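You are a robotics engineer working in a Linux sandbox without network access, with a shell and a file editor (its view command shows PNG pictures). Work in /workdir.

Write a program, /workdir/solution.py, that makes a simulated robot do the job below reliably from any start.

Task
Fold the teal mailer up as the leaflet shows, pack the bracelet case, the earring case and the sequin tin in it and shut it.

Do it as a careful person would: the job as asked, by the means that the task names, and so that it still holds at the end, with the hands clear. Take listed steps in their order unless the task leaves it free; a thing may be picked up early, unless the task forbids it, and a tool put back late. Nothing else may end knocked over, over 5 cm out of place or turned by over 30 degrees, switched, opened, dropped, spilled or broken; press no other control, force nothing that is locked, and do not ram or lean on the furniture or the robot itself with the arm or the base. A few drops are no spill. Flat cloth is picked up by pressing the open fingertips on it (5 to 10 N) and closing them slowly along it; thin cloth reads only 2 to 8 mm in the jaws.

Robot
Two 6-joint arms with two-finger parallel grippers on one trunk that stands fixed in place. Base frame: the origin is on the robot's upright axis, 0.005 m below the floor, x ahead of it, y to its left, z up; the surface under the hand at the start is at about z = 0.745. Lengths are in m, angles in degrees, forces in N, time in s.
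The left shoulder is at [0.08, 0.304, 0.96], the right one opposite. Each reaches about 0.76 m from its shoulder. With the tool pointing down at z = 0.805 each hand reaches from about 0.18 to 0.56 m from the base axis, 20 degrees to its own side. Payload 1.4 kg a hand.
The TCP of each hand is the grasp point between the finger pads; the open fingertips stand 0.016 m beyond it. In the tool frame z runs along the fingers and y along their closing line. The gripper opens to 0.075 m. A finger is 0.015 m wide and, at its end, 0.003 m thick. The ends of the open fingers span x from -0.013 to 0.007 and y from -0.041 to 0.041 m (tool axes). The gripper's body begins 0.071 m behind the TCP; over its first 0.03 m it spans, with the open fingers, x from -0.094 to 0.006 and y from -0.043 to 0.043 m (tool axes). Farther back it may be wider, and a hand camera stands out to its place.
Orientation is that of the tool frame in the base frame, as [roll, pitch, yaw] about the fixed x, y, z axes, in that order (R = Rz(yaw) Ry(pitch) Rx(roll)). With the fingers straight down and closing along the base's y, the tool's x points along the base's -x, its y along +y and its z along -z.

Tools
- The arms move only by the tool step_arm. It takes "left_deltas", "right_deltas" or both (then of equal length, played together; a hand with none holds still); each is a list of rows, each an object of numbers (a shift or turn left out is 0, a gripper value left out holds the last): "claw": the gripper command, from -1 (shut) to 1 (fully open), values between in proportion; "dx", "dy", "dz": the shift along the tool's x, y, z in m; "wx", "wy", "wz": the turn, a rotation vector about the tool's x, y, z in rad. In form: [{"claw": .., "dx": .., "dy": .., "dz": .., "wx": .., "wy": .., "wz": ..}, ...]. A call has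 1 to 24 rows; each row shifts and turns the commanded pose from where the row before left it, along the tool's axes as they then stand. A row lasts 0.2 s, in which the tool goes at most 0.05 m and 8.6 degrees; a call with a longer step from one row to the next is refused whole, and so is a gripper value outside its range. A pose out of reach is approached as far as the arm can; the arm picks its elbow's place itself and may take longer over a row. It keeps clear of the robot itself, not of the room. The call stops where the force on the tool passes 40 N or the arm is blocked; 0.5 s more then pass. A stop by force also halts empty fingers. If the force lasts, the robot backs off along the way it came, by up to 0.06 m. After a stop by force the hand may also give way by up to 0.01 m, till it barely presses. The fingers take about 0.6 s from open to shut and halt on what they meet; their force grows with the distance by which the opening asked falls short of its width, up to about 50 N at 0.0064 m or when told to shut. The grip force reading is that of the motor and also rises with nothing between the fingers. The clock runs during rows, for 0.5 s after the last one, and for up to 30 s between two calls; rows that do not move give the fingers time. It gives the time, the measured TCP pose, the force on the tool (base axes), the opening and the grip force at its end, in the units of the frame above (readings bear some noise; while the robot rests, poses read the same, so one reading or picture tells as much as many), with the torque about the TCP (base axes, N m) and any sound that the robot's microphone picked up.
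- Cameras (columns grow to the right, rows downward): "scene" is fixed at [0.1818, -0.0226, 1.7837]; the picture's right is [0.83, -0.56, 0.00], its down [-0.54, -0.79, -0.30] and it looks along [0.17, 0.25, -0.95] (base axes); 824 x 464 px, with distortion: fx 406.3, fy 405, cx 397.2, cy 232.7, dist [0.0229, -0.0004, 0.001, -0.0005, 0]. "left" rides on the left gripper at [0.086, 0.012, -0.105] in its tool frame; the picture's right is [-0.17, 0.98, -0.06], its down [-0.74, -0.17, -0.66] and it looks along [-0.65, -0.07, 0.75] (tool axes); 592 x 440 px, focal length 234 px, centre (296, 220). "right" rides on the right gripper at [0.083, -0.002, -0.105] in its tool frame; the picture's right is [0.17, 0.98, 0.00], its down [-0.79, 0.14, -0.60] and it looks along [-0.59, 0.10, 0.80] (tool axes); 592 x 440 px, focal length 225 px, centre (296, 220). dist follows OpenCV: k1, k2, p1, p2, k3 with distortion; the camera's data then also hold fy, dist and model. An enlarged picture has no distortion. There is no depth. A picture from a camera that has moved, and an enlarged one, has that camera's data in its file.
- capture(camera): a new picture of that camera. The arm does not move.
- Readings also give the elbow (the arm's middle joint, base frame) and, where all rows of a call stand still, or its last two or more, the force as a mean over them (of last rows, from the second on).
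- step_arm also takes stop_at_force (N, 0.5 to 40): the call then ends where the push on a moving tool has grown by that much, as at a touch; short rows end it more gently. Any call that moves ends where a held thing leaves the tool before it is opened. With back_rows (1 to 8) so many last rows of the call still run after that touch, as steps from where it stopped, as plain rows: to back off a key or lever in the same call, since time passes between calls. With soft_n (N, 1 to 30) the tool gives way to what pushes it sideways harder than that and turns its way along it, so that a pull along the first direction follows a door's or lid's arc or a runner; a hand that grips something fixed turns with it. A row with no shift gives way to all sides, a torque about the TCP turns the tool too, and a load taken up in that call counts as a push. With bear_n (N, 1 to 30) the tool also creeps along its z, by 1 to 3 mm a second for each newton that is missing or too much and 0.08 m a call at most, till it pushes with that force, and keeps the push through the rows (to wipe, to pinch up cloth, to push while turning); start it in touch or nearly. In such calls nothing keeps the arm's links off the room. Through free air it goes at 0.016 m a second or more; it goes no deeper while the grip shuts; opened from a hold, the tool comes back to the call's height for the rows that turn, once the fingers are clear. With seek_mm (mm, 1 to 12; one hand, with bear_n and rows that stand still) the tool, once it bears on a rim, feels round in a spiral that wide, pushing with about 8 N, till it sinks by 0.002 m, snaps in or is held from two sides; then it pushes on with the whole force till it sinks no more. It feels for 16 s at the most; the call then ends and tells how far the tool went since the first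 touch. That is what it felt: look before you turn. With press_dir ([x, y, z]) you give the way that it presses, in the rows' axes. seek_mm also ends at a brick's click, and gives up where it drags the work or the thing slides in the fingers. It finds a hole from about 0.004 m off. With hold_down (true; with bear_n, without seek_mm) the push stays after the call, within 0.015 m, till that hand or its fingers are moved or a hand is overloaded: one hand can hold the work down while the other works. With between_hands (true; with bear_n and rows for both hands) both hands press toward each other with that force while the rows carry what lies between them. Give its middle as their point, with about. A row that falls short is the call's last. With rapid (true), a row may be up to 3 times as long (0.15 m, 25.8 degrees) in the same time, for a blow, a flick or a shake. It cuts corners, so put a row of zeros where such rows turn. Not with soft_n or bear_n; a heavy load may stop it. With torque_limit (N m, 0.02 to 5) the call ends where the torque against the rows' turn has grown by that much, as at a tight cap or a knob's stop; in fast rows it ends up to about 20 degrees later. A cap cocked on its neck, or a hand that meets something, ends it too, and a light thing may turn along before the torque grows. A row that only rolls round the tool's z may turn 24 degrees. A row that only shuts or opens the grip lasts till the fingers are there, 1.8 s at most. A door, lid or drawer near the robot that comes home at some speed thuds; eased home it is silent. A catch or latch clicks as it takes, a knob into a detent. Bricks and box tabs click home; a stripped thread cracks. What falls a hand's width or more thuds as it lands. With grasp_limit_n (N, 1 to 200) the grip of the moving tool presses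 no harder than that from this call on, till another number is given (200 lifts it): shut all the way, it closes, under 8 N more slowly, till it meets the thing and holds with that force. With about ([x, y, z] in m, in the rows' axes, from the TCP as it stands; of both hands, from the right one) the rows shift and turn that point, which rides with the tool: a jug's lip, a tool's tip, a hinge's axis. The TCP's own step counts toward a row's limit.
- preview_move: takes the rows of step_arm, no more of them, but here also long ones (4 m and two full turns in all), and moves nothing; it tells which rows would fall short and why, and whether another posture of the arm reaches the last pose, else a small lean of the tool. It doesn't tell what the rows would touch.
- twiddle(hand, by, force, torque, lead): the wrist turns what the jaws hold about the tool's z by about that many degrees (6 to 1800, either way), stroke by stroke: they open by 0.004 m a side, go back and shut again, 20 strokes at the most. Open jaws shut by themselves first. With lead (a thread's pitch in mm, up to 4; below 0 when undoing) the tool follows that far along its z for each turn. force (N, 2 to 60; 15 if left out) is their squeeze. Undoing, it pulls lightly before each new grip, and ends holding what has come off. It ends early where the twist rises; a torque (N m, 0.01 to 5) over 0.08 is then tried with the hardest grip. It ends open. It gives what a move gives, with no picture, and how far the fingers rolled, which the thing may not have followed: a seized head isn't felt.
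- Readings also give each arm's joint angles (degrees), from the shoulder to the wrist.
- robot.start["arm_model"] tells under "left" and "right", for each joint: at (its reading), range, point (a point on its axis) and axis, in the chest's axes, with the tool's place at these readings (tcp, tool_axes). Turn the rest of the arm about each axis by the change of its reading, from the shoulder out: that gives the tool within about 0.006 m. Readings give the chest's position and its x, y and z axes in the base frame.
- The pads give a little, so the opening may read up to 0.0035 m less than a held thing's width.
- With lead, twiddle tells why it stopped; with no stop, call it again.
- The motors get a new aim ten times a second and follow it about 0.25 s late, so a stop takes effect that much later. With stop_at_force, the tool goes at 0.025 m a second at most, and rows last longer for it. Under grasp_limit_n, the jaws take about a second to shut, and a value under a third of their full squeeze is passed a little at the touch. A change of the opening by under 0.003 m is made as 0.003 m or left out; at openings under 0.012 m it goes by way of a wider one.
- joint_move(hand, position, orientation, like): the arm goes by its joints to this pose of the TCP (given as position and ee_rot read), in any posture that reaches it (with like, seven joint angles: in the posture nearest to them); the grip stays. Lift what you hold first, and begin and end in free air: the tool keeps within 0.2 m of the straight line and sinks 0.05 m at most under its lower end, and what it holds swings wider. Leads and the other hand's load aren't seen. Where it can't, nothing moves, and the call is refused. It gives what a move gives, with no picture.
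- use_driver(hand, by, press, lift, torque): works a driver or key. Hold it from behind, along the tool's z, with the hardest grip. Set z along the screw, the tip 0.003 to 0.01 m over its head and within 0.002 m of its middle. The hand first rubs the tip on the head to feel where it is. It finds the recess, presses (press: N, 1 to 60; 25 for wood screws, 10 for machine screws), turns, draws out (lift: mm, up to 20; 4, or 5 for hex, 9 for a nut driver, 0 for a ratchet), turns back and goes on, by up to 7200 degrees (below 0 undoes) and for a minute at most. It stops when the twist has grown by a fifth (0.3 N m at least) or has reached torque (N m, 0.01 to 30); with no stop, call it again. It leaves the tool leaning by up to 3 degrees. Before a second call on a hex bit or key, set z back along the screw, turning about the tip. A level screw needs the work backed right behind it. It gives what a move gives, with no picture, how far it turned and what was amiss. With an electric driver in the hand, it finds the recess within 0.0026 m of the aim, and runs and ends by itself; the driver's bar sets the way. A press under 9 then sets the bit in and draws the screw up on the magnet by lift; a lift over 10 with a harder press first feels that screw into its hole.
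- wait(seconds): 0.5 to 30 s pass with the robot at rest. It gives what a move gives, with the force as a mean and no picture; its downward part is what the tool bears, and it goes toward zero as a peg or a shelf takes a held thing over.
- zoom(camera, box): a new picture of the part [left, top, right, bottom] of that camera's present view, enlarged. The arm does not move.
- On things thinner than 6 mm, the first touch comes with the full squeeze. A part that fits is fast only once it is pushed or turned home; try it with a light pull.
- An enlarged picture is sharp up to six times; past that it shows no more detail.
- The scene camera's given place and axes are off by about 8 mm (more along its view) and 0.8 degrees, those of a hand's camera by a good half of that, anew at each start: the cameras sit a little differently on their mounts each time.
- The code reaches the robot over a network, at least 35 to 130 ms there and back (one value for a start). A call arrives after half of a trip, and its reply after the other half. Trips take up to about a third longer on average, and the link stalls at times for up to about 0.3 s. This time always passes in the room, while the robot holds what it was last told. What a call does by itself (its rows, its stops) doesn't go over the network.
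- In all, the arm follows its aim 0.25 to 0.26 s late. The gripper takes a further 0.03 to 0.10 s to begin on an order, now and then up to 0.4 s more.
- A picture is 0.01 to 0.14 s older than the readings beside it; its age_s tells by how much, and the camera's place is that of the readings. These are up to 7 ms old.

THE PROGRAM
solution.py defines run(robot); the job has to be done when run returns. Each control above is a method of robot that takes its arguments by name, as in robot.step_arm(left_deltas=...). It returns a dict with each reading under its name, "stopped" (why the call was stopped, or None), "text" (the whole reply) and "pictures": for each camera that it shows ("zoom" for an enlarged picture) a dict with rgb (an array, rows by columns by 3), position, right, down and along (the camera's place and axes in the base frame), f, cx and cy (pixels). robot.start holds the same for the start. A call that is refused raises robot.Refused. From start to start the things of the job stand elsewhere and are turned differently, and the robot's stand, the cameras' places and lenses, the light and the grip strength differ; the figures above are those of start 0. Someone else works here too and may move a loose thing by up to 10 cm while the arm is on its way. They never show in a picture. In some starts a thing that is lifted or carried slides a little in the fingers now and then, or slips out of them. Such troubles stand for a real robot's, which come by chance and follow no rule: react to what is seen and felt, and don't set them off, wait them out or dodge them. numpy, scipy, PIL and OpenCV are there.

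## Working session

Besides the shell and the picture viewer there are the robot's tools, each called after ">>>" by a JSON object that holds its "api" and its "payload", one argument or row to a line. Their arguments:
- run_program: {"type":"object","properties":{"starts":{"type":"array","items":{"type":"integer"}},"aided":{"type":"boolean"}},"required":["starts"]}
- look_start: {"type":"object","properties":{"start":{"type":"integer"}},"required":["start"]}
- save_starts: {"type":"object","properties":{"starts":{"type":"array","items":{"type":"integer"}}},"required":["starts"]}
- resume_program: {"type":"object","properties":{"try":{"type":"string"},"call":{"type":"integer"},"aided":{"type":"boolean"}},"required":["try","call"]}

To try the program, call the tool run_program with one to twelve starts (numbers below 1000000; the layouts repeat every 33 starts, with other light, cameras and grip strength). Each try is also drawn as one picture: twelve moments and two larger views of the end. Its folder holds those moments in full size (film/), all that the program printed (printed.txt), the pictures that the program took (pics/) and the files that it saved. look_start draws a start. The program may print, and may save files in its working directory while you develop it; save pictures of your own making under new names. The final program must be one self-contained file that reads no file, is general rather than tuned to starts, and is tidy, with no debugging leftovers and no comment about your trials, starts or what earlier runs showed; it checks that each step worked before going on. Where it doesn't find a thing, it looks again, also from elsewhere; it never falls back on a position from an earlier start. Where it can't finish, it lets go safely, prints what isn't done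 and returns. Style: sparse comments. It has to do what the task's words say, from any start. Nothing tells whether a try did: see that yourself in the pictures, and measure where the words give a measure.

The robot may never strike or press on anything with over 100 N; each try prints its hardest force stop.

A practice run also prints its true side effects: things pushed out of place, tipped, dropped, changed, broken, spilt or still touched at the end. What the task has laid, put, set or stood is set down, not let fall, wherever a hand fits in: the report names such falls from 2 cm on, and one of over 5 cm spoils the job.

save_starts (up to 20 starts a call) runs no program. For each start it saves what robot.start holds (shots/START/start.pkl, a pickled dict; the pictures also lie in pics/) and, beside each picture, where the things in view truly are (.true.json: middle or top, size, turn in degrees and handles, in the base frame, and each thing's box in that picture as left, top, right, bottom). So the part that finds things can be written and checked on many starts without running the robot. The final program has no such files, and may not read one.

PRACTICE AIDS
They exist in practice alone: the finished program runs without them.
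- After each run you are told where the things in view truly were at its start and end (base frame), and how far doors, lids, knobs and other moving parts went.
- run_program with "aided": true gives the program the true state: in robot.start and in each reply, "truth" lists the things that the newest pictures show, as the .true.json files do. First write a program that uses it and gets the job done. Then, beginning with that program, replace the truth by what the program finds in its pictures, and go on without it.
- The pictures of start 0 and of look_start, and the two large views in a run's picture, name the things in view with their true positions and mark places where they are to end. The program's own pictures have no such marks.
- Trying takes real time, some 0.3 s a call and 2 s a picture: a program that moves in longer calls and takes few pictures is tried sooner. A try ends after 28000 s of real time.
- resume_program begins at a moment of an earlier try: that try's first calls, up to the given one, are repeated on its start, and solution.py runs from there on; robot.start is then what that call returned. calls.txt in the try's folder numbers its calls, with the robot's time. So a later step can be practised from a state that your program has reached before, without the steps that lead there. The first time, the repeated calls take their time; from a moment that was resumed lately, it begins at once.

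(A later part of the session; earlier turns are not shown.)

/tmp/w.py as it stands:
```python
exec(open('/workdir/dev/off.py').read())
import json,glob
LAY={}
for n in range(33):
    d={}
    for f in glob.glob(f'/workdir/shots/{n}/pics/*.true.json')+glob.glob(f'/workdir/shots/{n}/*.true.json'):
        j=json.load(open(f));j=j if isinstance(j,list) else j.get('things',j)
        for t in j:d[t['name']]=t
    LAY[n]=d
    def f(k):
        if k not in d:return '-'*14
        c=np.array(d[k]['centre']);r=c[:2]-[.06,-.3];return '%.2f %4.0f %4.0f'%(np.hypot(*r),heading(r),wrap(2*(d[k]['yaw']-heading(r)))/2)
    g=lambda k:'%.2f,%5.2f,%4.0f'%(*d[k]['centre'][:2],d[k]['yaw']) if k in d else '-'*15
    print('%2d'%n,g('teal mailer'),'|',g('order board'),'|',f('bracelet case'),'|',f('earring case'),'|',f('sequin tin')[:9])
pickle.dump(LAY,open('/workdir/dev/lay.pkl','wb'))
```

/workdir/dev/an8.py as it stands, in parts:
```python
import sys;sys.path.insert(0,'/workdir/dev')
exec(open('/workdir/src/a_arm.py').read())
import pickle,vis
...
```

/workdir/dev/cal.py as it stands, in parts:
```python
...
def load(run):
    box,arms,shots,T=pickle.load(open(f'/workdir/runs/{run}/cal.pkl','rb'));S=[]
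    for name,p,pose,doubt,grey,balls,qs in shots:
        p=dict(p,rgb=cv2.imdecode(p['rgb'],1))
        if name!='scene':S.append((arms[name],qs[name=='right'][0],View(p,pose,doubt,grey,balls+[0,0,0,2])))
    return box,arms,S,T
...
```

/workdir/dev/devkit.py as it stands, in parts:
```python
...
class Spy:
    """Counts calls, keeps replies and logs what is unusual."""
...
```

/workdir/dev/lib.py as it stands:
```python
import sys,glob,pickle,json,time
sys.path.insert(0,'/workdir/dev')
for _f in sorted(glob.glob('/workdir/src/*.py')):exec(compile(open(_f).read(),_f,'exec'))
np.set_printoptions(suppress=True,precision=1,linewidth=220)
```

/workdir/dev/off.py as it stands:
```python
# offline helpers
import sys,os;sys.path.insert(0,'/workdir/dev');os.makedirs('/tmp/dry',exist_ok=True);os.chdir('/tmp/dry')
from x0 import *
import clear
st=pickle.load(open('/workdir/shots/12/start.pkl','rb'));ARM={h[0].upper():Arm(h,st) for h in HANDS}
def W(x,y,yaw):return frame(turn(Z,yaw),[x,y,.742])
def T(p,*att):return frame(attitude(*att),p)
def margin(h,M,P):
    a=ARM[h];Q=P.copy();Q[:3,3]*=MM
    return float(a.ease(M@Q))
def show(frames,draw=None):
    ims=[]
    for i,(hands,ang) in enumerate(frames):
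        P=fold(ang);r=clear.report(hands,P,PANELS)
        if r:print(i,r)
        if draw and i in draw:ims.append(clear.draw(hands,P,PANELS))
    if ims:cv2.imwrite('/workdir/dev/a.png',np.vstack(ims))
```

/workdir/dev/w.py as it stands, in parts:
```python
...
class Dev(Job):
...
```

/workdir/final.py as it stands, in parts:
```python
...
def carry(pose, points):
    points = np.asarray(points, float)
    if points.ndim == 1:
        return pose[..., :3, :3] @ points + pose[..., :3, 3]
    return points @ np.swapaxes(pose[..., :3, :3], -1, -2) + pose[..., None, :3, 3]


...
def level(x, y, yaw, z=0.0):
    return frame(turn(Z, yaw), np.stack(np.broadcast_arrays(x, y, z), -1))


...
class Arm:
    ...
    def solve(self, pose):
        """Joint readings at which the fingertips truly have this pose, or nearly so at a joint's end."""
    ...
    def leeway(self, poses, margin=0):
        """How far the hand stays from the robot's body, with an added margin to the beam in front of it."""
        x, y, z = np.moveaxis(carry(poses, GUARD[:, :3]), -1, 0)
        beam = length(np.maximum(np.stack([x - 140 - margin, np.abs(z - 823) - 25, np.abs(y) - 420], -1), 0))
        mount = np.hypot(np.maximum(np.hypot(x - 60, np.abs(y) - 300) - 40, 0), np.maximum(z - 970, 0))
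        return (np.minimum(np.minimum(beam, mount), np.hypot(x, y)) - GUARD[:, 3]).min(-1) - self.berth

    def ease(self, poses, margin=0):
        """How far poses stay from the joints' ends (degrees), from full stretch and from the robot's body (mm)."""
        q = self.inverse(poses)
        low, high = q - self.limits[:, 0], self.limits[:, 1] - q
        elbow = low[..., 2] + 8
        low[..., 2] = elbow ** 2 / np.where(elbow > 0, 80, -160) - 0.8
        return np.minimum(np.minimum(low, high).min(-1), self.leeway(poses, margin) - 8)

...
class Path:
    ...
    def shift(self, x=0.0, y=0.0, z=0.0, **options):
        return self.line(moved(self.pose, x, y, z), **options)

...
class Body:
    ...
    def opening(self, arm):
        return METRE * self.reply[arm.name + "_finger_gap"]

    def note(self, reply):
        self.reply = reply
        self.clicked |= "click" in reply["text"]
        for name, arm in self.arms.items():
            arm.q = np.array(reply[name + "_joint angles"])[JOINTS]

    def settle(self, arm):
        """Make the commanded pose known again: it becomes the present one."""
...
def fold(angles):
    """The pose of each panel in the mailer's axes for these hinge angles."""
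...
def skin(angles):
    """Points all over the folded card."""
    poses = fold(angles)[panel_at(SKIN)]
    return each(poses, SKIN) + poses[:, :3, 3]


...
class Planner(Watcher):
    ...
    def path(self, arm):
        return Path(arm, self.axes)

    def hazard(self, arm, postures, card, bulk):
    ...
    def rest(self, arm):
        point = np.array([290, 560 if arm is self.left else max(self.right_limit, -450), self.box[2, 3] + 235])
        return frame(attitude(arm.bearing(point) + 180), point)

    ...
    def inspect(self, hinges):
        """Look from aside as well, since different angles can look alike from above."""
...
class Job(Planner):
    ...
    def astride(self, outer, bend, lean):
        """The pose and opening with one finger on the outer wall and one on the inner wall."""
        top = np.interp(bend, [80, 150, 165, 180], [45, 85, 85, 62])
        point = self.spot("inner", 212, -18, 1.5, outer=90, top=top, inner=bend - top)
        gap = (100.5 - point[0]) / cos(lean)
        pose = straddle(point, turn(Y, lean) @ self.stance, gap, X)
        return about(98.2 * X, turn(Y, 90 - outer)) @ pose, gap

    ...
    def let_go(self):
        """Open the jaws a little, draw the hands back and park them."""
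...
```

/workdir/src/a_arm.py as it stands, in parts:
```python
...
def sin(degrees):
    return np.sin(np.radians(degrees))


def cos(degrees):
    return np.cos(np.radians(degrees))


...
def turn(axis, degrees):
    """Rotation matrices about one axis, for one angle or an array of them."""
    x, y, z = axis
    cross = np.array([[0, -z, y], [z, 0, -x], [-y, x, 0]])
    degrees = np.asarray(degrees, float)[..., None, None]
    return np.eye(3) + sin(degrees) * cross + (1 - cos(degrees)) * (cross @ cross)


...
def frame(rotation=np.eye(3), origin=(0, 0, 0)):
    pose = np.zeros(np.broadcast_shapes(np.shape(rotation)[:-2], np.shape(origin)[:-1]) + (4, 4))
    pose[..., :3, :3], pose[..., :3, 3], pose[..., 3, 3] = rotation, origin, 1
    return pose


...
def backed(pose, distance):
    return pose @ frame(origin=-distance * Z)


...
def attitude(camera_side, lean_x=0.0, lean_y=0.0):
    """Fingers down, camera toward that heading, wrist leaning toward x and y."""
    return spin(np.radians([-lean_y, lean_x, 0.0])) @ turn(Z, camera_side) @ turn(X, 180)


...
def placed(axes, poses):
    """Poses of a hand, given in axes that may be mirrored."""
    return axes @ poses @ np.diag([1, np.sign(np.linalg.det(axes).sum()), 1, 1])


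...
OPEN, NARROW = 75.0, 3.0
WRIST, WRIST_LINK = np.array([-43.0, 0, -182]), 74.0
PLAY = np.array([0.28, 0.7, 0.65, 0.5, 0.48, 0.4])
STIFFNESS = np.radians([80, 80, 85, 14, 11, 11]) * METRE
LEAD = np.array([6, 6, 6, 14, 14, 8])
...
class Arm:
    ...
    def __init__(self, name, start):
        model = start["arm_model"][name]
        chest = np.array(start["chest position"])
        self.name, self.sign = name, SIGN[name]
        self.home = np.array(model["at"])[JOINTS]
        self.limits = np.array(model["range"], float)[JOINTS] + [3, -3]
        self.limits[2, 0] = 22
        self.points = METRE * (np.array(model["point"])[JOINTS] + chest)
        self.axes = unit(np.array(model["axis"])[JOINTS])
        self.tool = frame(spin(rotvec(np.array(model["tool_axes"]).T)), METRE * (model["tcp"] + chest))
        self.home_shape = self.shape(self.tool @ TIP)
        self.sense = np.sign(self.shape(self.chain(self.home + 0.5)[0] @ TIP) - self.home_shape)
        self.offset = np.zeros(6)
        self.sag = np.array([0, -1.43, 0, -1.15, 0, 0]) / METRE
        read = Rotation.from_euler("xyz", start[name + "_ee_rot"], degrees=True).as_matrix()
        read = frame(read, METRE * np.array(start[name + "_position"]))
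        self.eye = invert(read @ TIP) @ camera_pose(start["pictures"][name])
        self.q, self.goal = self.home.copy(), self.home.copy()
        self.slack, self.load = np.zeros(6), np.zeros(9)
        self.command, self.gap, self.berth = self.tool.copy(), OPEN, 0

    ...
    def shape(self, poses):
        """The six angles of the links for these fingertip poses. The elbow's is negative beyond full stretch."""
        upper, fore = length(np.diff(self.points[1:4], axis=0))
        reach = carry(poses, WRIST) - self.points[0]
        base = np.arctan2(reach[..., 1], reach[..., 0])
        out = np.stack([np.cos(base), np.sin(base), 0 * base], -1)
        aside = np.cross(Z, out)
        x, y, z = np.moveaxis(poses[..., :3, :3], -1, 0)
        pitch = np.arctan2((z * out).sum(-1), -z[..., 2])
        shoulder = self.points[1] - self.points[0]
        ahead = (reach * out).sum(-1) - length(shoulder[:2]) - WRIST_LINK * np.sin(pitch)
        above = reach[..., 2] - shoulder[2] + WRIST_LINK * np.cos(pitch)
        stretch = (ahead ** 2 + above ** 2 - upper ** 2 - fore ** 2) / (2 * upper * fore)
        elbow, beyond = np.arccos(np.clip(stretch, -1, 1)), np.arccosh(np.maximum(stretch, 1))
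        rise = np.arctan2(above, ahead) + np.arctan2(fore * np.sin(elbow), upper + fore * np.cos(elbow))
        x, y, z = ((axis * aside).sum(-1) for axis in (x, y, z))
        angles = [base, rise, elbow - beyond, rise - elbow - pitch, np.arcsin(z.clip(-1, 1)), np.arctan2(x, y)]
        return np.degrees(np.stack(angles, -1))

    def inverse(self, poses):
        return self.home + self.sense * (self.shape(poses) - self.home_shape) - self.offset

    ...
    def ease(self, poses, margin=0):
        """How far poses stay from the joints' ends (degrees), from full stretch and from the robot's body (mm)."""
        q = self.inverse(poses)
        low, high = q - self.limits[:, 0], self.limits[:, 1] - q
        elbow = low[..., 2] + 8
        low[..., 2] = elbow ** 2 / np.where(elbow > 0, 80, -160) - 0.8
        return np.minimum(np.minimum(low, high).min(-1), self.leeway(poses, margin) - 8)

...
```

>>> {"api": "run_program", "payload": {
  "starts": [361,367],
  "aided": true
}}

```text
start 361: the program ran to its end; ended at 60 s after 32 calls; force stops 0; side effects: none; picture: runs/144_start361/film.png
truly, at the start (base frame, m): teal mailer middle [0.403, 0.079, 0.732], turned -108.0 degrees; bracelet case middle [0.464, -0.286, 0.748], turned 151.0 degrees; teal mailer inside top [0.407, 0.078, 0.734], turned -108.0 degrees; earring case middle [0.365, -0.242, 0.748], turned -115.0 degrees; sequin tin middle [0.281, -0.215, 0.748], turned 130.0 degrees; teal mailer front wall middle [0.315, 0.108, 0.732], turned to 0.0 degrees (shut 90.0, open 0.0); order board middle [0.376, -0.254, 0.735], turned -123.0 degrees; teal mailer right inner wall middle [0.34, -0.11, 0.732], turned to 0.0 degrees (shut 90.0, open 0.0); teal mailer right front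 ear middle [0.278, -0.008, 0.732], turned to -0.0 degrees (shut 90.0, open 0.0); teal mailer left front ear middle [0.355, 0.224, 0.732], turned to -0.0 degrees (shut 90.0, open 0.0); teal mailer right wall top middle [0.351, -0.077, 0.732], turned to 0.0 degrees (shut 90.0, open 0.0); teal mailer right outer wall middle [0.362, -0.044, 0.732], turned to 0.0 degrees (shut 90.0, open 0.0); teal mailer left outer wall middle [0.444, 0.202, 0.732], turned to 0.0 degrees (shut 90.0, open 0.0); teal mailer back wall middle [0.492, 0.05, 0.732], turned to -0.0 degrees (shut 90.0, open 0.0); teal mailer left wall top middle [0.455, 0.236, 0.732], turned to 0.0 degrees (shut 90.0, open 0.0); teal mailer right back ear middle [0.452, -0.066, 0.732], turned to 0.0 degrees (shut 90.0, open 0.0)
truly, at the end (base frame, m): teal mailer middle [0.403, 0.079, 0.732], turned -108.0 degrees; bracelet case middle [0.464, -0.286, 0.748], turned 151.0 degrees; teal mailer inside top [0.407, 0.078, 0.734], turned -108.0 degrees; earring case middle [0.365, -0.242, 0.748], turned -115.0 degrees; sequin tin middle [0.281, -0.215, 0.748], turned 130.0 degrees; order board middle [0.376, -0.254, 0.735], turned -123.0 degrees; teal mailer right inner wall middle [0.34, -0.11, 0.732], turned to 0.0 degrees (shut 90.0, open 0.0); teal mailer left inner wall middle [0.466, 0.268, 0.732], turned to 0.0 degrees (shut 90.0, open 0.0); teal mailer left front ear middle [0.355, 0.224, 0.732], turned to -0.0 degrees (shut 90.0, open 0.0); teal mailer left wall top middle [0.455, 0.236, 0.732], turned to 0.0 degrees (shut 90.0, open 0.0); teal mailer right wall top middle [0.351, -0.077, 0.732], turned to 0.0 degrees (shut 90.0, open 0.0)
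truly, parts that move: teal mailer front wall turns from 90 (shut) to 0 (open) degrees: 0 at the start, 0 to 0 on the way, 0 at the end; teal mailer right inner wall turns from 90 (shut) to 0 (open) degrees: 0 at the start, 0 to 0 on the way, 0 at the end; teal mailer right front ear turns from 90 (shut) to 0 (open) degrees: -0 at the start, -0 to -0 on the way, -0 at the end; teal mailer left front ear turns from 90 (shut) to 0 (open) degrees: -0 at the start, -0 to -0 on the way, -0 at the end; teal mailer right wall top turns from 90 (shut) to 0 (open) degrees: 0 at the start, 0 to 0 on the way, 0 at the end; teal mailer right outer wall turns from 90 (shut) to 0 (open) degrees: 0 at the start, 0 to 0 on the way, 0 at the end; teal mailer left outer wall turns from 90 (shut) to 0 (open) degrees: 0 at the start, 0 to 0 on the way, 0 at the end; teal mailer back wall turns from 90 (shut) to 0 (open) degrees: -0 at the start, -0 to -0 on the way, -0 at the end

start 367: the program ran to its end; ended at 54 s after 32 calls; force stops 0; side effects: none; picture: runs/144_start367/film.png
truly, at the start (base frame, m): teal mailer middle [0.431, 0.388, 0.744], turned -49.0 degrees; bracelet case middle [0.592, -0.025, 0.76], turned -60.0 degrees; teal mailer inside top [0.434, 0.391, 0.746], turned -49.0 degrees; earring case middle [0.513, 0.022, 0.76], turned 76.0 degrees; sequin tin middle [0.443, 0.087, 0.76], turned 46.0 degrees; teal mailer front wall middle [0.361, 0.327, 0.744], turned to 0.0 degrees (shut 90.0, open 0.0); teal mailer left front ear middle [0.281, 0.419, 0.744], turned to -0.0 degrees (shut 90.0, open 0.0); teal mailer right front ear middle [0.443, 0.236, 0.744], turned to -0.0 degrees (shut 90.0, open 0.0); teal mailer left outer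 wall middle [0.345, 0.486, 0.744], turned to 0.0 degrees (shut 90.0, open 0.0); teal mailer right outer wall middle [0.517, 0.291, 0.744], turned to 0.0 degrees (shut 90.0, open 0.0); teal mailer back wall middle [0.501, 0.45, 0.744], turned to -0.0 degrees (shut 90.0, open 0.0); teal mailer left wall top middle [0.322, 0.512, 0.744], turned to 0.0 degrees (shut 90.0, open 0.0); teal mailer right wall top middle [0.54, 0.265, 0.744], turned to 0.0 degrees (shut 90.0, open 0.0); teal mailer left inner wall middle [0.299, 0.538, 0.744], turned to 0.0 degrees (shut 90.0, open 0.0); teal mailer left back ear middle [0.419, 0.541, 0.744], turned to 0.0 degrees (shut 90.0, open 0.0); teal mailer right back ear middle [0.581, 0.357, 0.744], turned to 0.0 degrees (shut 90.0, open 0.0)
truly, at the end (base frame, m): teal mailer middle [0.431, 0.388, 0.744], turned -49.0 degrees; bracelet case middle [0.592, -0.025, 0.76], turned -60.0 degrees; teal mailer inside top [0.434, 0.391, 0.746], turned -49.0 degrees; earring case middle [0.513, 0.022, 0.76], turned 76.0 degrees; sequin tin middle [0.443, 0.087, 0.76], turned 46.0 degrees; teal mailer left inner wall middle [0.299, 0.538, 0.744], turned to 0.0 degrees (shut 90.0, open 0.0); teal mailer left wall top middle [0.322, 0.512, 0.744], turned to 0.0 degrees (shut 90.0, open 0.0); teal mailer left outer wall middle [0.345, 0.486, 0.744], turned to 0.0 degrees (shut 90.0, open 0.0); teal mailer left back ear middle [0.419, 0.541, 0.744], turned to 0.0 degrees (shut 90.0, open 0.0); teal mailer left front ear middle [0.281, 0.419, 0.744], turned to -0.0 degrees (shut 90.0, open 0.0); teal mailer left lid wing middle [0.497, 0.594, 0.744], turned to 0.0 degrees (shut 90.0, open 0.0); teal mailer back wall middle [0.501, 0.45,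 0.744], turned to -0.0 degrees (shut 90.0, open 0.0); teal mailer front wall middle [0.361, 0.327, 0.744], turned to 0.0 degrees (shut 90.0, open 0.0); teal mailer lid middle [0.569, 0.511, 0.744], turned to 0.0 degrees (shut 90.0, open 0.0); teal mailer tuck flap middle [0.635, 0.569, 0.744], turned to -0.0 degrees (shut 90.0, open 0.0); teal mailer right outer wall middle [0.517, 0.291, 0.744], turned to 0.0 degrees (shut 90.0, open 0.0)
truly, parts that move: teal mailer front wall turns from 90 (shut) to 0 (open) degrees: 0 at the start, 0 to 0 on the way, 0 at the end; teal mailer left front ear turns from 90 (shut) to 0 (open) degrees: -0 at the start, -0 to -0 on the way, -0 at the end; teal mailer right front ear turns from 90 (shut) to 0 (open) degrees: -0 at the start, -0 to -0 on the way, -0 at the end; teal mailer left outer wall turns from 90 (shut) to 0 (open) degrees: 0 at the start, 0 to 0 on the way, 0 at the end; teal mailer right outer wall turns from 90 (shut) to 0 (open) degrees: 0 at the start, 0 to 0 on the way, 0 at the end; teal mailer back wall turns from 90 (shut) to 0 (open) degrees: -0 at the start, -0 to -0 on the way, -0 at the end; teal mailer left wall top turns from 90 (shut) to 0 (open) degrees: 0 at the start, 0 to 0 on the way, 0 at the end; teal mailer right wall top turns from 90 (shut) to 0 (open) degrees: 0 at the start, 0 to 0 on the way, 0 at the end
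```

View /workdir/dev/a.png

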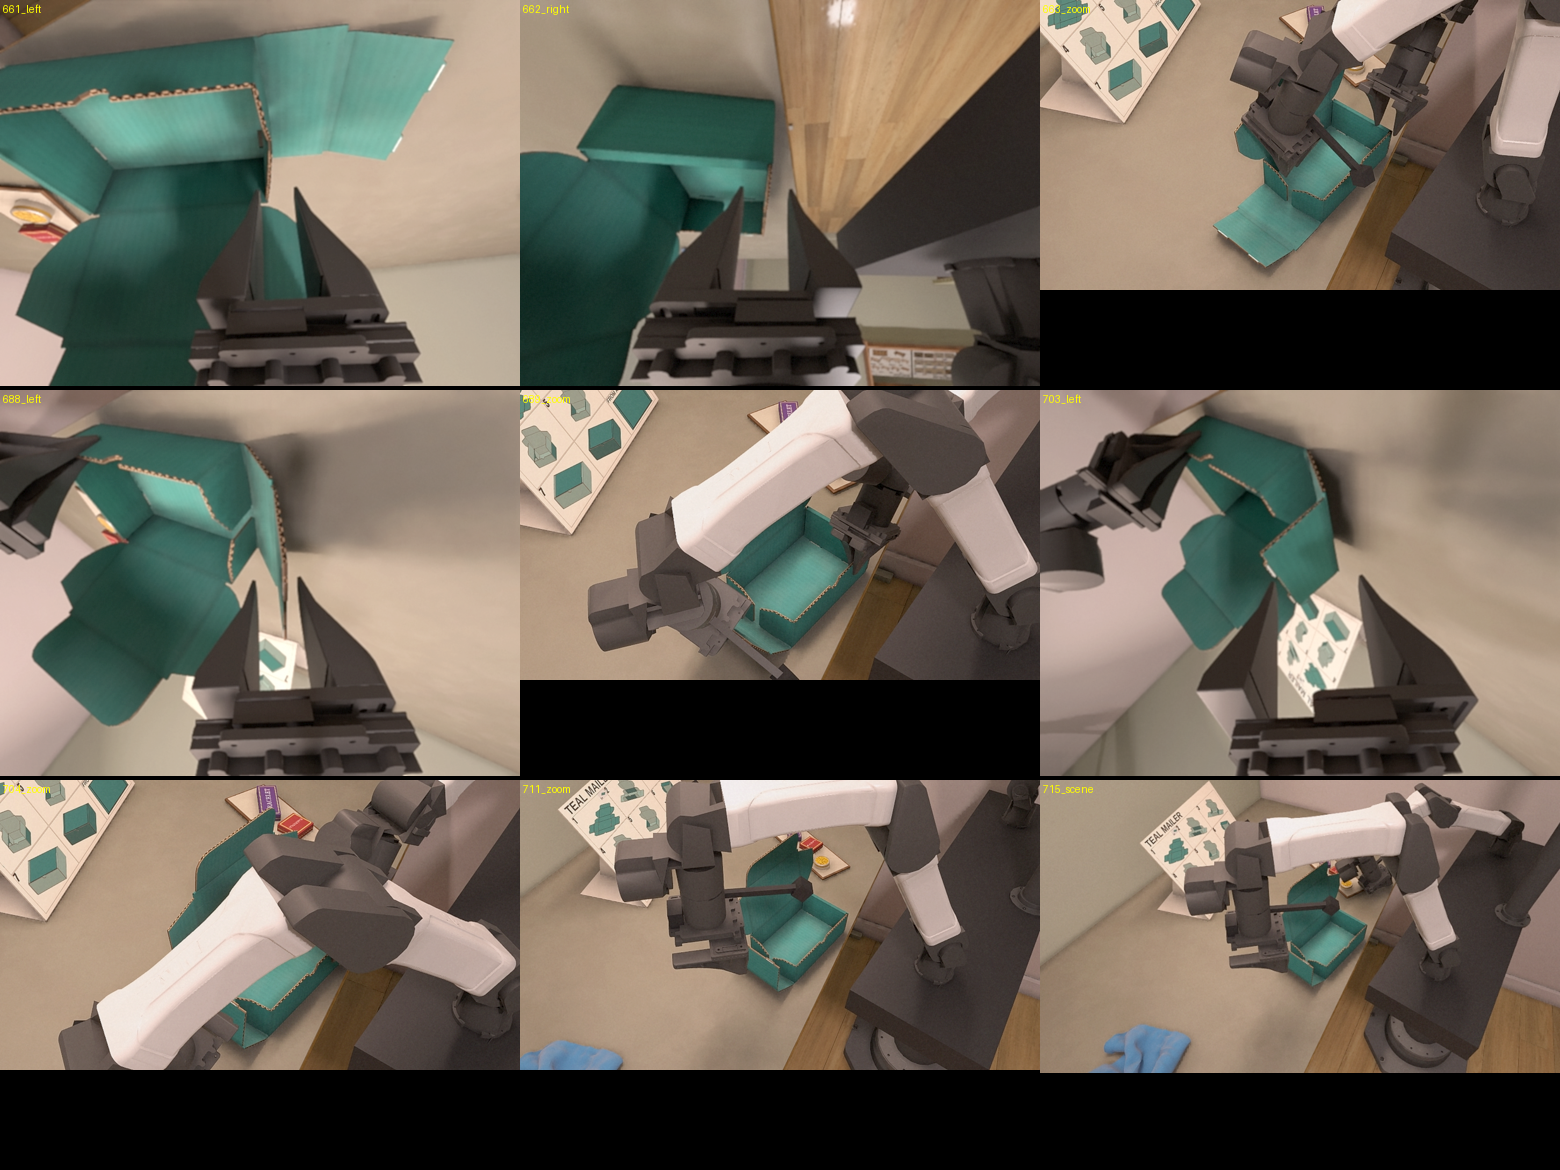

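```bash
cd /workdir && cat > solution.py <<'E'
import sys;sys.path.insert(0,'/workdir/dev');import w
from w import *
def run(robot):
    print(robot.start['text'])
    job=Dev.__new__(Dev);n,T,job.__dict__=pickle.load(open('/workdir/runs/144_start367/ck01.pkl','rb'));job.robot=Spy(robot,n)
    job.note(robot.start)
    for a in job.arms.values():job.settle(a);a.gap=job.opening(a)
    a=job.right
    print(a.q,a.limits,a.tip(),a.ease(a.tip()),a.leeway(a.tip()))
    job.let_go()
    print(open('log.txt').read())
E
```

```text
(no output)
```

>>> {"api": "resume_program", "payload": {
  "try": "143_start367",
  "call": 654,
  "aided": true
}}

```text
start 367: the program ran to its end; ended at 1289 s after 9 calls; force stops 2, the hardest at 66 N; side effects: none; picture: runs/145_start367/film.png
truly, at the start (base frame, m): teal mailer middle [0.431, 0.388, 0.744], turned -49.0 degrees; bracelet case middle [0.592, -0.025, 0.76], turned -60.0 degrees; teal mailer inside top [0.434, 0.391, 0.746], turned -49.0 degrees; earring case middle [0.513, 0.022, 0.76], turned 76.0 degrees; sequin tin middle [0.443, 0.087, 0.76], turned 46.0 degrees; teal mailer front wall middle [0.361, 0.327, 0.744], turned to 0.0 degrees (shut 90.0, open 0.0); teal mailer left front ear middle [0.281, 0.419, 0.744], turned to -0.0 degrees (shut 90.0, open 0.0); teal mailer right front ear middle [0.443, 0.236, 0.744], turned to -0.0 degrees (shut 90.0, open 0.0); teal mailer left outer wall middle [0.345, 0.486, 0.744], turned to 0.0 degrees (shut 90.0, open 0.0); teal mailer right outer wall middle [0.517, 0.291, 0.744], turned to 0.0 degrees (shut 90.0, open 0.0); teal mailer back wall middle [0.501, 0.45, 0.744], turned to -0.0 degrees (shut 90.0, open 0.0); teal mailer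 left wall top middle [0.322, 0.512, 0.744], turned to 0.0 degrees (shut 90.0, open 0.0); teal mailer right wall top middle [0.54, 0.265, 0.744], turned to 0.0 degrees (shut 90.0, open 0.0); teal mailer left inner wall middle [0.299, 0.538, 0.744], turned to 0.0 degrees (shut 90.0, open 0.0); teal mailer left back ear middle [0.419, 0.541, 0.744], turned to 0.0 degrees (shut 90.0, open 0.0); teal mailer right back ear middle [0.581, 0.357, 0.744], turned to 0.0 degrees (shut 90.0, open 0.0)
truly, at the end (base frame, m): teal mailer middle [0.341, 0.315, 0.744], turned -94.0 degrees; bracelet case middle [0.589, -0.035, 0.76], turned -51.0 degrees; teal mailer inside top [0.345, 0.315, 0.746], turned -94.0 degrees; earring case middle [0.504, 0.0, 0.76], turned 84.0 degrees; sequin tin middle [0.439, 0.05, 0.76], turned 54.0 degrees; teal mailer left inner wall middle [0.351, 0.463, 0.817], turned to 12.3 degrees (shut 90.0, open 0.0); order board middle [0.524, -0.001, 0.747], turned -111.0 degrees; teal mailer left lid wing middle [0.423, 0.42, 0.867], turned to -0.7 degrees (shut 90.0, open 0.0); teal mailer left wall top middle [0.352, 0.466, 0.783], turned to 49.7 degrees (shut 90.0, open 0.0); teal mailer left front ear middle [0.313, 0.415, 0.775], turned to 84.2 degrees (shut 90.0, open 0.0); teal mailer left outer wall middle [0.35, 0.44, 0.762], turned to 34.1 degrees (shut 90.0, open 0.0); teal mailer left back ear middle [0.383, 0.411, 0.775], turned to 83.1 degrees (shut 90.0, open 0.0); teal mailer right outer wall middle [0.334, 0.217, 0.776], turned to 89.7 degrees (shut 90.0, open 0.0); teal mailer tuck flap middle [0.422, 0.31, 0.953], turned to 13.5 degrees (shut 90.0, open 0.0); teal mailer right back ear middle [0.369, 0.218, 0.775], turned to 89.6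 degrees (shut 90.0, open 0.0); teal mailer right front ear middle [0.3, 0.223, 0.775], turned to 89.6 degrees (shut 90.0, open 0.0)
truly, parts that move: teal mailer front wall turns from 90 (shut) to 0 (open) degrees: 0 at the start, 0 to 150.6 on the way, 89.3 at the end; teal mailer left front ear turns from 90 (shut) to 0 (open) degrees: -0 at the start, -34.9 to 155.7 on the way, 84.2 at the end; teal mailer right front ear turns from 90 (shut) to 0 (open) degrees: -0 at the start, -34.9 to 152.5 on the way, 89.6 at the end; teal mailer left outer wall turns from 90 (shut) to 0 (open) degrees: 0 at the start, -0.1 to 90.4 on the way, 34.1 at the end; teal mailer right outer wall turns from 90 (shut) to 0 (open) degrees: 0 at the start, -0.2 to 90.4 on the way, 89.7 at the end; teal mailer back wall turns from 90 (shut) to 0 (open) degrees: -0 at the start, -0.4 to 145.4 on the way, 88.3 at the end; teal mailer left wall top turns from 90 (shut) to 0 (open) degrees: 0 at the start, -1.2 to 97.1 on the way, 49.7 at the end; teal mailer right wall top turns from 90 (shut) to 0 (open) degrees: 0 at the start, -0.2 to 93.1 on the way, 76.8 at the end
time_s: 1281.9
left_position: [0.305, 0.5673, 0.9968]
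left_ee_rot: [-180.0, 3.4, -133.3]
left_force: [2.0, 1.0, 1.4]
left_wrist_torque: [0.0, 0.0, -0.01]
left_finger_gap: 0.0703
left_finger_force: 0.1
left_joint angles: [-47.4, 28.0, 0.0, 65.1, 83.4, 90.0, -0.7]
left_elbow: [0.157, 0.406, 1.1929]
right_position: [0.3234, -0.0634, 0.7666]
right_ee_rot: [174.0, -33.1, -111.2]
right_force: [5.5, 4.3, 4.9]
right_wrist_torque: [-0.02, -0.1, 0.07]
right_finger_gap: 0.0023
right_finger_force: 0.9
right_joint angles: [46.9, 76.8, 0.0, 44.6, 91.6, 96.0, -18.2]
right_elbow: [0.2491, -0.097, 1.0201]
right joints allow a turn about the tool's z of: [0.0, 0.0]
chest position: [-0.0001, 0.0003, 0.96]
chest axes: [[1.0, 0.0002, 0.0], [-0.0002, 1.0, -0.0001], [0.0, 0.0001, 1.0]]
stops so far: 2, the hardest at 66 N
stopped in row 20 (right hand): the force on the tool passed its limit at 66 N (the readings are from after the stop); the commanded pose is now the measured one
[ 45.6  75.8  45.7  90.6  93.8 -18.2] [[-145.  170.]
 [ -85.  115.]
 [  22.  172.]
 [ -85.   85.]
 [   5.  175.]
 [-115.  115.]] [[ -0.3  -0.9  -0.3 319.6]
 [ -0.8   0.4  -0.4 -58.7]
 [  0.5   0.1  -0.9 753.6]
 [  0.    0.    0.    1. ]] -5.511463129938079 113.17732415006606
   REFUSED joint_move it found no way there; nothing moved
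  #35 !! right hand out of reach, approached as far as the arm can: row 1 (row 1: joint 4 at its end (1 is at the shoulder); short by 0.013 m and 3.0 degrees)
   REFUSED joint_move it found no way there; nothing moved
  #37 !! right hand out of reach, approached as far as the arm can: row 1 (row 1: joint 4 at its end (1 is at the shoulder); short by 0.028 m and 7.0 degrees)
   REFUSED joint_move it found no way there; nothing moved
```

```bash
cd /workdir && cat > dev/y1.py <<'E'
import os;os.chdir('/tmp')
import sys;sys.path.insert(0,'/workdir/dev');import w
from w import *
import __main__
job=Job.__new__(Job);n,T,job.__dict__=pickle.load(open('/workdir/runs/144_start367/ck01.pkl','rb'))
s=job
s.box=s.shift@level(341,315,-94,744);s.box[2,3]=job.__dict__['room'].__dict__.get('z',s.box[2,3])
s.angles|={'front':89,'back':88,'lid':-8,'tuck':13,'left front ear':84,'left back ear':83,'right front ear':90,'right back ear':90,'right outer':90,'right top':77,'right inner':102,'left outer':34,'left top':50,'left inner':12}
s.side='left'
print(s.right_limit,s.box[2,3])
def play(path,**k):
    a=path.arm;Q=np.array([r[0] for r in path.rows]);card=cKDTree(carry(s.box,skin(s.angles)))
    H=s.hazard(a,Q,card,0);P=a.tip(Q)[:,:3,3]
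    print(a.name,len(Q),'minz',P[:,2].min().round(),'haz max',H.max().round(),'end',H[-1].round(),P[-1],Q[-1])
    if V:
        for q,p,h,e in zip(Q,P,H,a.ease(a.tip(Q))):print(q,p,round(h),round(e))
s.play=play;s.look=lambda *a,**k:None
for seed in range(12):
    V=False
    for a in s.arms.values():a.goal=a.q=a.solve(s.rest(a));a.gap=50
    s.chance=np.random.default_rng(seed);s.inspect(['left outer'])
E
python3 dev/y1.py
```

```text
-300 746.8562179410552
right 23 minz 545.0 haz max 62975.0 end 62975.0 [155.6 -38.5 545.4] [ 62.9 115.   22.   85.   76.4 -20.7]
right 23 minz 545.0 haz max 62975.0 end 62975.0 [155.6 -38.5 545.4] [ 62.9 115.   22.   85.   76.4 -20.7]
right 23 minz 545.0 haz max 62975.0 end 62975.0 [155.6 -38.5 545.4] [ 62.9 115.   22.   85.   76.4 -20.7]
right 23 minz 545.0 haz max 62975.0 end 62975.0 [155.6 -38.5 545.4] [ 62.9 115.   22.   85.   76.4 -20.7]
right 23 minz 545.0 haz max 62975.0 end 62975.0 [155.6 -38.5 545.4] [ 62.9 115.   22.   85.   76.4 -20.7]
right 23 minz 545.0 haz max 62975.0 end 62975.0 [155.6 -38.5 545.4] [ 62.9 115.   22.   85.   76.4 -20.7]
right 23 minz 545.0 haz max 62975.0 end 62975.0 [155.6 -38.5 545.4] [ 62.9 115.   22.   85.   76.4 -20.7]
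right 23 minz 545.0 haz max 62975.0 end 62975.0 [155.6 -38.5 545.4] [ 62.9 115.   22.   85.   76.4 -20.7]
right 23 minz 545.0 haz max 62975.0 end 62975.0 [155.6 -38.5 545.4] [ 62.9 115.   22.   85.   76.4 -20.7]
right 23 minz 545.0 haz max 62975.0 end 62975.0 [155.6 -38.5 545.4] [ 62.9 115.   22.   85.   76.4 -20.7]
right 23 minz 545.0 haz max 62975.0 end 62975.0 [155.6 -38.5 545.4] [ 62.9 115.   22.   85.   76.4 -20.7]
right 23 minz 545.0 haz max 62975.0 end 62975.0 [155.6 -38.5 545.4] [ 62.9 115.   22.   85.   76.4 -20.7]
```

```bash
cd /workdir && python3 - <<'E'
import re
p='src/a_arm.py';t=open(p).read()
def rep(a,b):
    global t
    assert t.count(a)==1,a
    t=t.replace(a,b)
rep("""WRIST, WRIST_LINK = np.array([-43.0, 0, -182]), 74.0
""","""WRIST, WRIST_LINK = np.array([-43.0, 0, -182]), 74.0
STRAIGHT_ELBOW, LEAST_BEND = 14, 8
""")
rep("self.limits[2, 0] = 22","self.limits[2, 0] = STRAIGHT_ELBOW + LEAST_BEND")
rep("""        elbow, beyond = np.arccos(np.clip(stretch, -1, 1)), np.arccosh(np.maximum(stretch, 1))
        rise = np.arctan2(above, ahead) + np.arctan2(fore * np.sin(elbow), upper + fore * np.cos(elbow))
""","""        elbow = np.arccos(np.clip(stretch, -1, 1)) - np.arccosh(np.maximum(stretch, 1))
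        bend = np.maximum(elbow, np.radians(LEAST_BEND))
        rise = np.arctan2(above, ahead) + np.arctan2(fore * np.sin(bend), upper + fore * np.cos(bend))
""")
rep("[base, rise, elbow - beyond, rise - elbow - pitch,","[base, rise, elbow, rise - bend - pitch,")
rep("elbow = low[..., 2] + 8","elbow = low[..., 2] + LEAST_BEND")
open(p,'w').write(t)
E
cat >> dev/y1.py <<'E'
a=s.right;print('straight at',a.home[2]-a.sense[2]*a.home_shape[2],s.left.home[2]-s.left.sense[2]*s.left.home_shape[2],a.offset,s.left.offset)
index,ways=NAMES.index('left outer'),np.arange(180,361,15)
aim=carry(fold(s.angles)[index],OUTLINES[index].mean(0))
poses=s.box@frame(turn(Z,ways),aim)@frame(attitude(0,30),(110,0,130));card=cKDTree(carry(s.box,skin(s.angles)))
for a in s.arms.values():print(a.name,s.hazard(a,a.inverse(poses),card,0).round(),a.ease(poses).round())
for tilt in SIDE_TILTS:
    s.stance=attitude(270,0,-tilt)
    for o in(45,36,28):
        P=placed(s.axes,np.array([backed(s.astride(o,95,7)[0],b) for b in (0,55,75)]));print(tilt,o,s.left.ease(P),s.left.inverse(P)[0],P[:,:3,3].round().tolist())
E
sed -i 's/range(12)/range(1)/' dev/y1.py; python3 dev/y1.py; cat dev/dry.py
```

```text
-300 746.8562179410552
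right 23 minz 545.0 haz max 62975.0 end 62975.0 [155.6 -38.5 545.4] [ 62.9 115.   22.   85.   76.4 -20.7]
straight at 13.693825784832185 13.727172102020077 [ 2.3 -1.  -0.3 -1.1  2.   1.3] [-1.6 -1.   0.6  2.4 -0.6  0.4]
left [10560.  4790.  1011.     0.     0.     0.     0.     0. 12035.   140.     0.     0.    19.] [-30. -19.  -7.   6.  22.  36.  33.  11. -32.  -1.  32.  36.  24.]
right [28908. 18066.  9294.  3018.    83.     0. 14646.     0.     0.     0.     0.     0.     0.] [-131. -127. -120. -111. -100.  -87.  -73.  -58.  -45.  -35.  -29.  -27.  -31.]
10 45 [  5.4  -8.4 -13.9] [-45.7  54.9  81.8  79.6  51.1 -59.2] [[315.0, 448.0, 807.0], [307.0, 491.0, 840.0], [304.0, 506.0, 852.0]]
10 36 [ -7.9 -23.4 -30.9] [-47.9  66.4  68.7  92.9  48.5 -66.5] [[315.0, 457.0, 802.0], [307.0, 504.0, 828.0], [305.0, 522.0, 838.0]]
10 28 [-21.2 -42.8 -44.1] [-49.4  77.9  54.7 106.2  47.  -73.1] [[315.0, 464.0, 797.0], [308.0, 515.0, 816.0], [305.0, 533.0, 823.0]]
20 45 [14.2  0.3 -4.8] [-49.4  49.8  91.2  70.8  44.7 -58.4] [[315.0, 448.0, 807.0], [298.0, 489.0, 839.0], [291.0, 504.0, 850.0]]
20 36 [  0.5 -13.5 -18.9] [-51.5  61.2  78.9  84.5  42.1 -65.8] [[315.0, 457.0, 802.0], [298.0, 503.0, 827.0], [292.0, 519.0, 836.0]]
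20 28 [-12.7 -27.8 -35.2] [-53.   72.2  66.4  97.7  40.5 -72.6] [[315.0, 464.0, 797.0], [298.0, 513.0, 815.0], [292.0, 531.0, 822.0]]
32 45 [25.7 10.1  4.9] [-53.7  44.3 102.4  59.3  36.9 -56.4] [[315.0, 448.0, 807.0], [287.0, 485.0, 836.0], [277.0, 499.0, 846.0]]
32 36 [11.4 -3.  -8. ] [-55.7  55.7  90.7  73.6  34.2 -64. ] [[315.0, 457.0, 802.0], [288.0, 499.0, 825.0], [278.0, 514.0, 833.0]]
32 28 [ -2.2 -15.7 -20.7] [-57.   66.4  79.3  87.2  32.5 -71.1] [[315.0, 464.0, 797.0], [288.0, 509.0, 813.0], [278.0, 525.0, 819.0]]
import sys,os
os.makedirs(f'/tmp/dry{sys.argv[1]}',exist_ok=True);os.chdir(f'/tmp/dry{sys.argv[1]}');sys.path.insert(0,'/workdir/dev')
from w import *
LAY=pickle.load(open('/workdir/dev/lay.pkl','rb'))
EDGES={7:(245,.03),23:(268,.16),26:(175,-.08),6:(181,.01),11:(208,-.04),8:(169,-.09)}
class Fake:
    class Refused(Exception):pass
    def __init__(s,n):s.start=pickle.load(open(f'/workdir/shots/{n}/start.pkl','rb'));s.n=n
    def __getattr__(s,k):return lambda **a:dict(s.start,text='time_s',stopped=None)
class Dry(Dev):
    DUMP=False
    def save(s):pass
    def report_grip(s,*a):pass
    def note(s,r):
        s.reply=r;s.clicked=True
        for a in s.arms.values():a.q=a.goal
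    def opening(s,a):return 45 if 16<=s.step<=18 and a is s.packer and s.picking else 2.6 if a.gap==0 else a.gap+5*(2<=s.step<6)
    picking=False;step=0
    def bring(s,arm,name):
        s.picking=True;log('  grasp',arm.name[0],'%d,%d'%s.grasp(arm,name)[::2]);super().bring(arm,name);s.things[name]=s.box;s.picking=False
    def note_thing(s,*a):return True
    def note_board(s,*a):pass
    def scene_view(s,*a):pass
    hand_view=scene_view
    def survey(s):
        n=s.robot._r.n;T=LAY[n];t=T['teal mailer'];s.box=level(*np.array(t['centre'][:2])*1e3,t['yaw'],t['centre'][2]*1e3)
        v=View(s.scene,camera_pose(s.scene),(10,.8),s.greys['scene'],s.robot_balls(14));f=Fit([v],s.box,s.angles,FLAT);v.pose=s.box@invert(f.box)@f.cameras[0]
        for k in THINGS:s.things[k]=level(*np.array(T[k]['centre'][:2])*1e3,T[k]['yaw'],s.box[2,3]+8)
        P=np.array([p[:3,3] for p in s.things.values()])
        Room.front_edge=staticmethod((lambda *a:EDGES[n]) if n in EDGES else FE)
        s.surveyed=True;b=T.get('order board');B=level(*np.array(b['centre'][:2])*1e3,b['yaw']+90,s.box[2,3]+4) if b else find_board(v,list(P),s.box[2,3]+4)
        s.board=s.board_home=B@level(0,0,180*(carry(invert(B),s.box[:3,3])[1]<0));s.room=Room([v],v,s.box,s.board,s.things)
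        s.right_limit=min([-300]+list(P[:,1]-130));log('  box',place_of(s.box).astype(int))
    def look(s,*a,**k):
        if 14<s.angles['front']<25:s.angles['front']=25
        s.towable|=s.angles['front']>20
    def travel(s,arm,pose,gap=None,bulk=0):
        s.Q=[];super().travel(arm,pose,gap,bulk);h=np.sqrt(s.hazard(arm,np.array(s.Q),cKDTree(carry(s.box,skin(s.angles))),bulk))
        if h.max()>24:log('  travel',arm.name,(32-h).astype(int))
    def tow(s,arm,way,boxes):
        super().tow(arm,way,boxes);E=np.random.default_rng(s.robot.n).normal(size=3)*[3,3,1.5];s.box=s.box@level(*E+[0,12*(s.front_slope<90),0]);s.pen([*boxes,s.box])
    def drag(s,arm,pose,boxes):
        super().drag(arm,pose,boxes)
        if s.step>1:s.pen(boxes)
    def pen(s,boxes):
        K=skin(s.angles);B=np.array([blend(a,b,t) for a,b in zip(boxes,boxes[1:]) for t in(.33,.66,1)]);P=np.abs(carry(invert(s.board)@B,K[K[:,2]<28]));d=(BOARD_HALF-P)[...,:2].min(-1).max()
        F=s.room.fixed;F=F[F[:,2]>s.box[2,3]+15];c=cKDTree(F).query(carry(B,K))[0].min()
        if d>-3:log('  BOARD%+d'%d)
        if c<6:log('  CLUTTER%d'%(cKDTree(F).query(carry(B,K))[0]<14).sum(1).max())
    def play(s,path,**k):s.Q=[q for q,_,_ in path.rows];super().play(path,**k)
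FE=Room.front_edge
class Win(Dry):
    def station(s,plan,variants,home=HOME):
        s.room.obstacles=cKDTree([[0,0,0]]);s.room.edge=(100,0)
        if s.step not in eval(sys.argv[3]):
            P=s.chance.normal(home,(50,80,30),(300,3));_,p,s.side,A=s.rate(plan,variants,home,P);s.box=level(*p,s.box[2,3]);return A
        for p in eval(sys.argv[4]):
            c,_,s.side,A=s.rate(plan,variants,p,np.array([p],float));B=level(*p,s.box[2,3]);o=f'@{p} {c:.0f} {[getattr(a,"name",a) for a in A if np.ndim(a)==0 and not callable(a)]}';W=[];card=cKDTree(carry(B,skin(s.angles)))
            for a,k in plan(*A).items():
                K=B@placed(s.mirror,np.array(k));q=a.inverse(K);m=np.c_[q-a.limits[:,0],a.limits[:,1]-q];e=a.ease(K);W.append(a.balls(q,40))
                o+=' '+a.name[0]+':'+' '.join(f'k{i}={e[i]:.0f}'+('body' if e[i]<m[i].min() else 'bsepyr'[m[i].argmin()%6]+'-+'[m[i].argmin()//6]) for i in range(len(K)) if e[i]<5)
                x=clearance(card,W[-1],RADII)[:,LINKS];o+=f' card{x.min():.0f}@{x.min(1).argmin()},{x.min(0).argmin()}'*int(x.min()<10)
            if len(W)==2:x=np.minimum(spacing(W[0],W[1][:1]),spacing(W[1][:1],W[0]));o+=f' arms{x[:,LINKS].min():.0f}@{x[:,LINKS].min(1).argmin()} hands{x[:,HAND].min():.0f}'
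            log(o)
        P=np.mgrid[320:521:20,0:321:80,home[2]//10*10-90:home[2]+91:5].reshape(3,-1).T.astype(float);B=level(*P.T,s.box[2,3]);C=np.full(len(P),99.)
        for extra,s.side,*A in variants:
            K={a:placed(s.mirror,np.array(k)) for a,k in plan(*A).items()};c=extra+s.strain(K,B);k=(c<8)&(c<C)
            if k.any():C[k]=np.minimum(C[k],c[k]+s.risk(K,B[k]))
        o=''
        for y in range(0,321,80):
            Q=P[(P[:,1]==y)&(C<8)]
            if len(Q):o+=f' y{y}: {len(Q)} x%d-%d a%d..%d |'%(*np.percentile(Q[:,0],[0,100]),*np.percentile(Q[:,2],[0,100]))
        log(o);s.box=B[C.argmin()];_,_,s.side,A=s.rate(plan,variants,home,P[[C.argmin()]]);return A
    def travel(s,arm,pose,gap=None,bulk=0):arm.q=arm.goal=arm.solve(pose);arm.command=arm.chain(arm.q)[0]
for n in eval(sys.argv[2]):log('=== start',n);main(Fake(n),cls=Win if sys.argv[1]=='w' else Dry)
```

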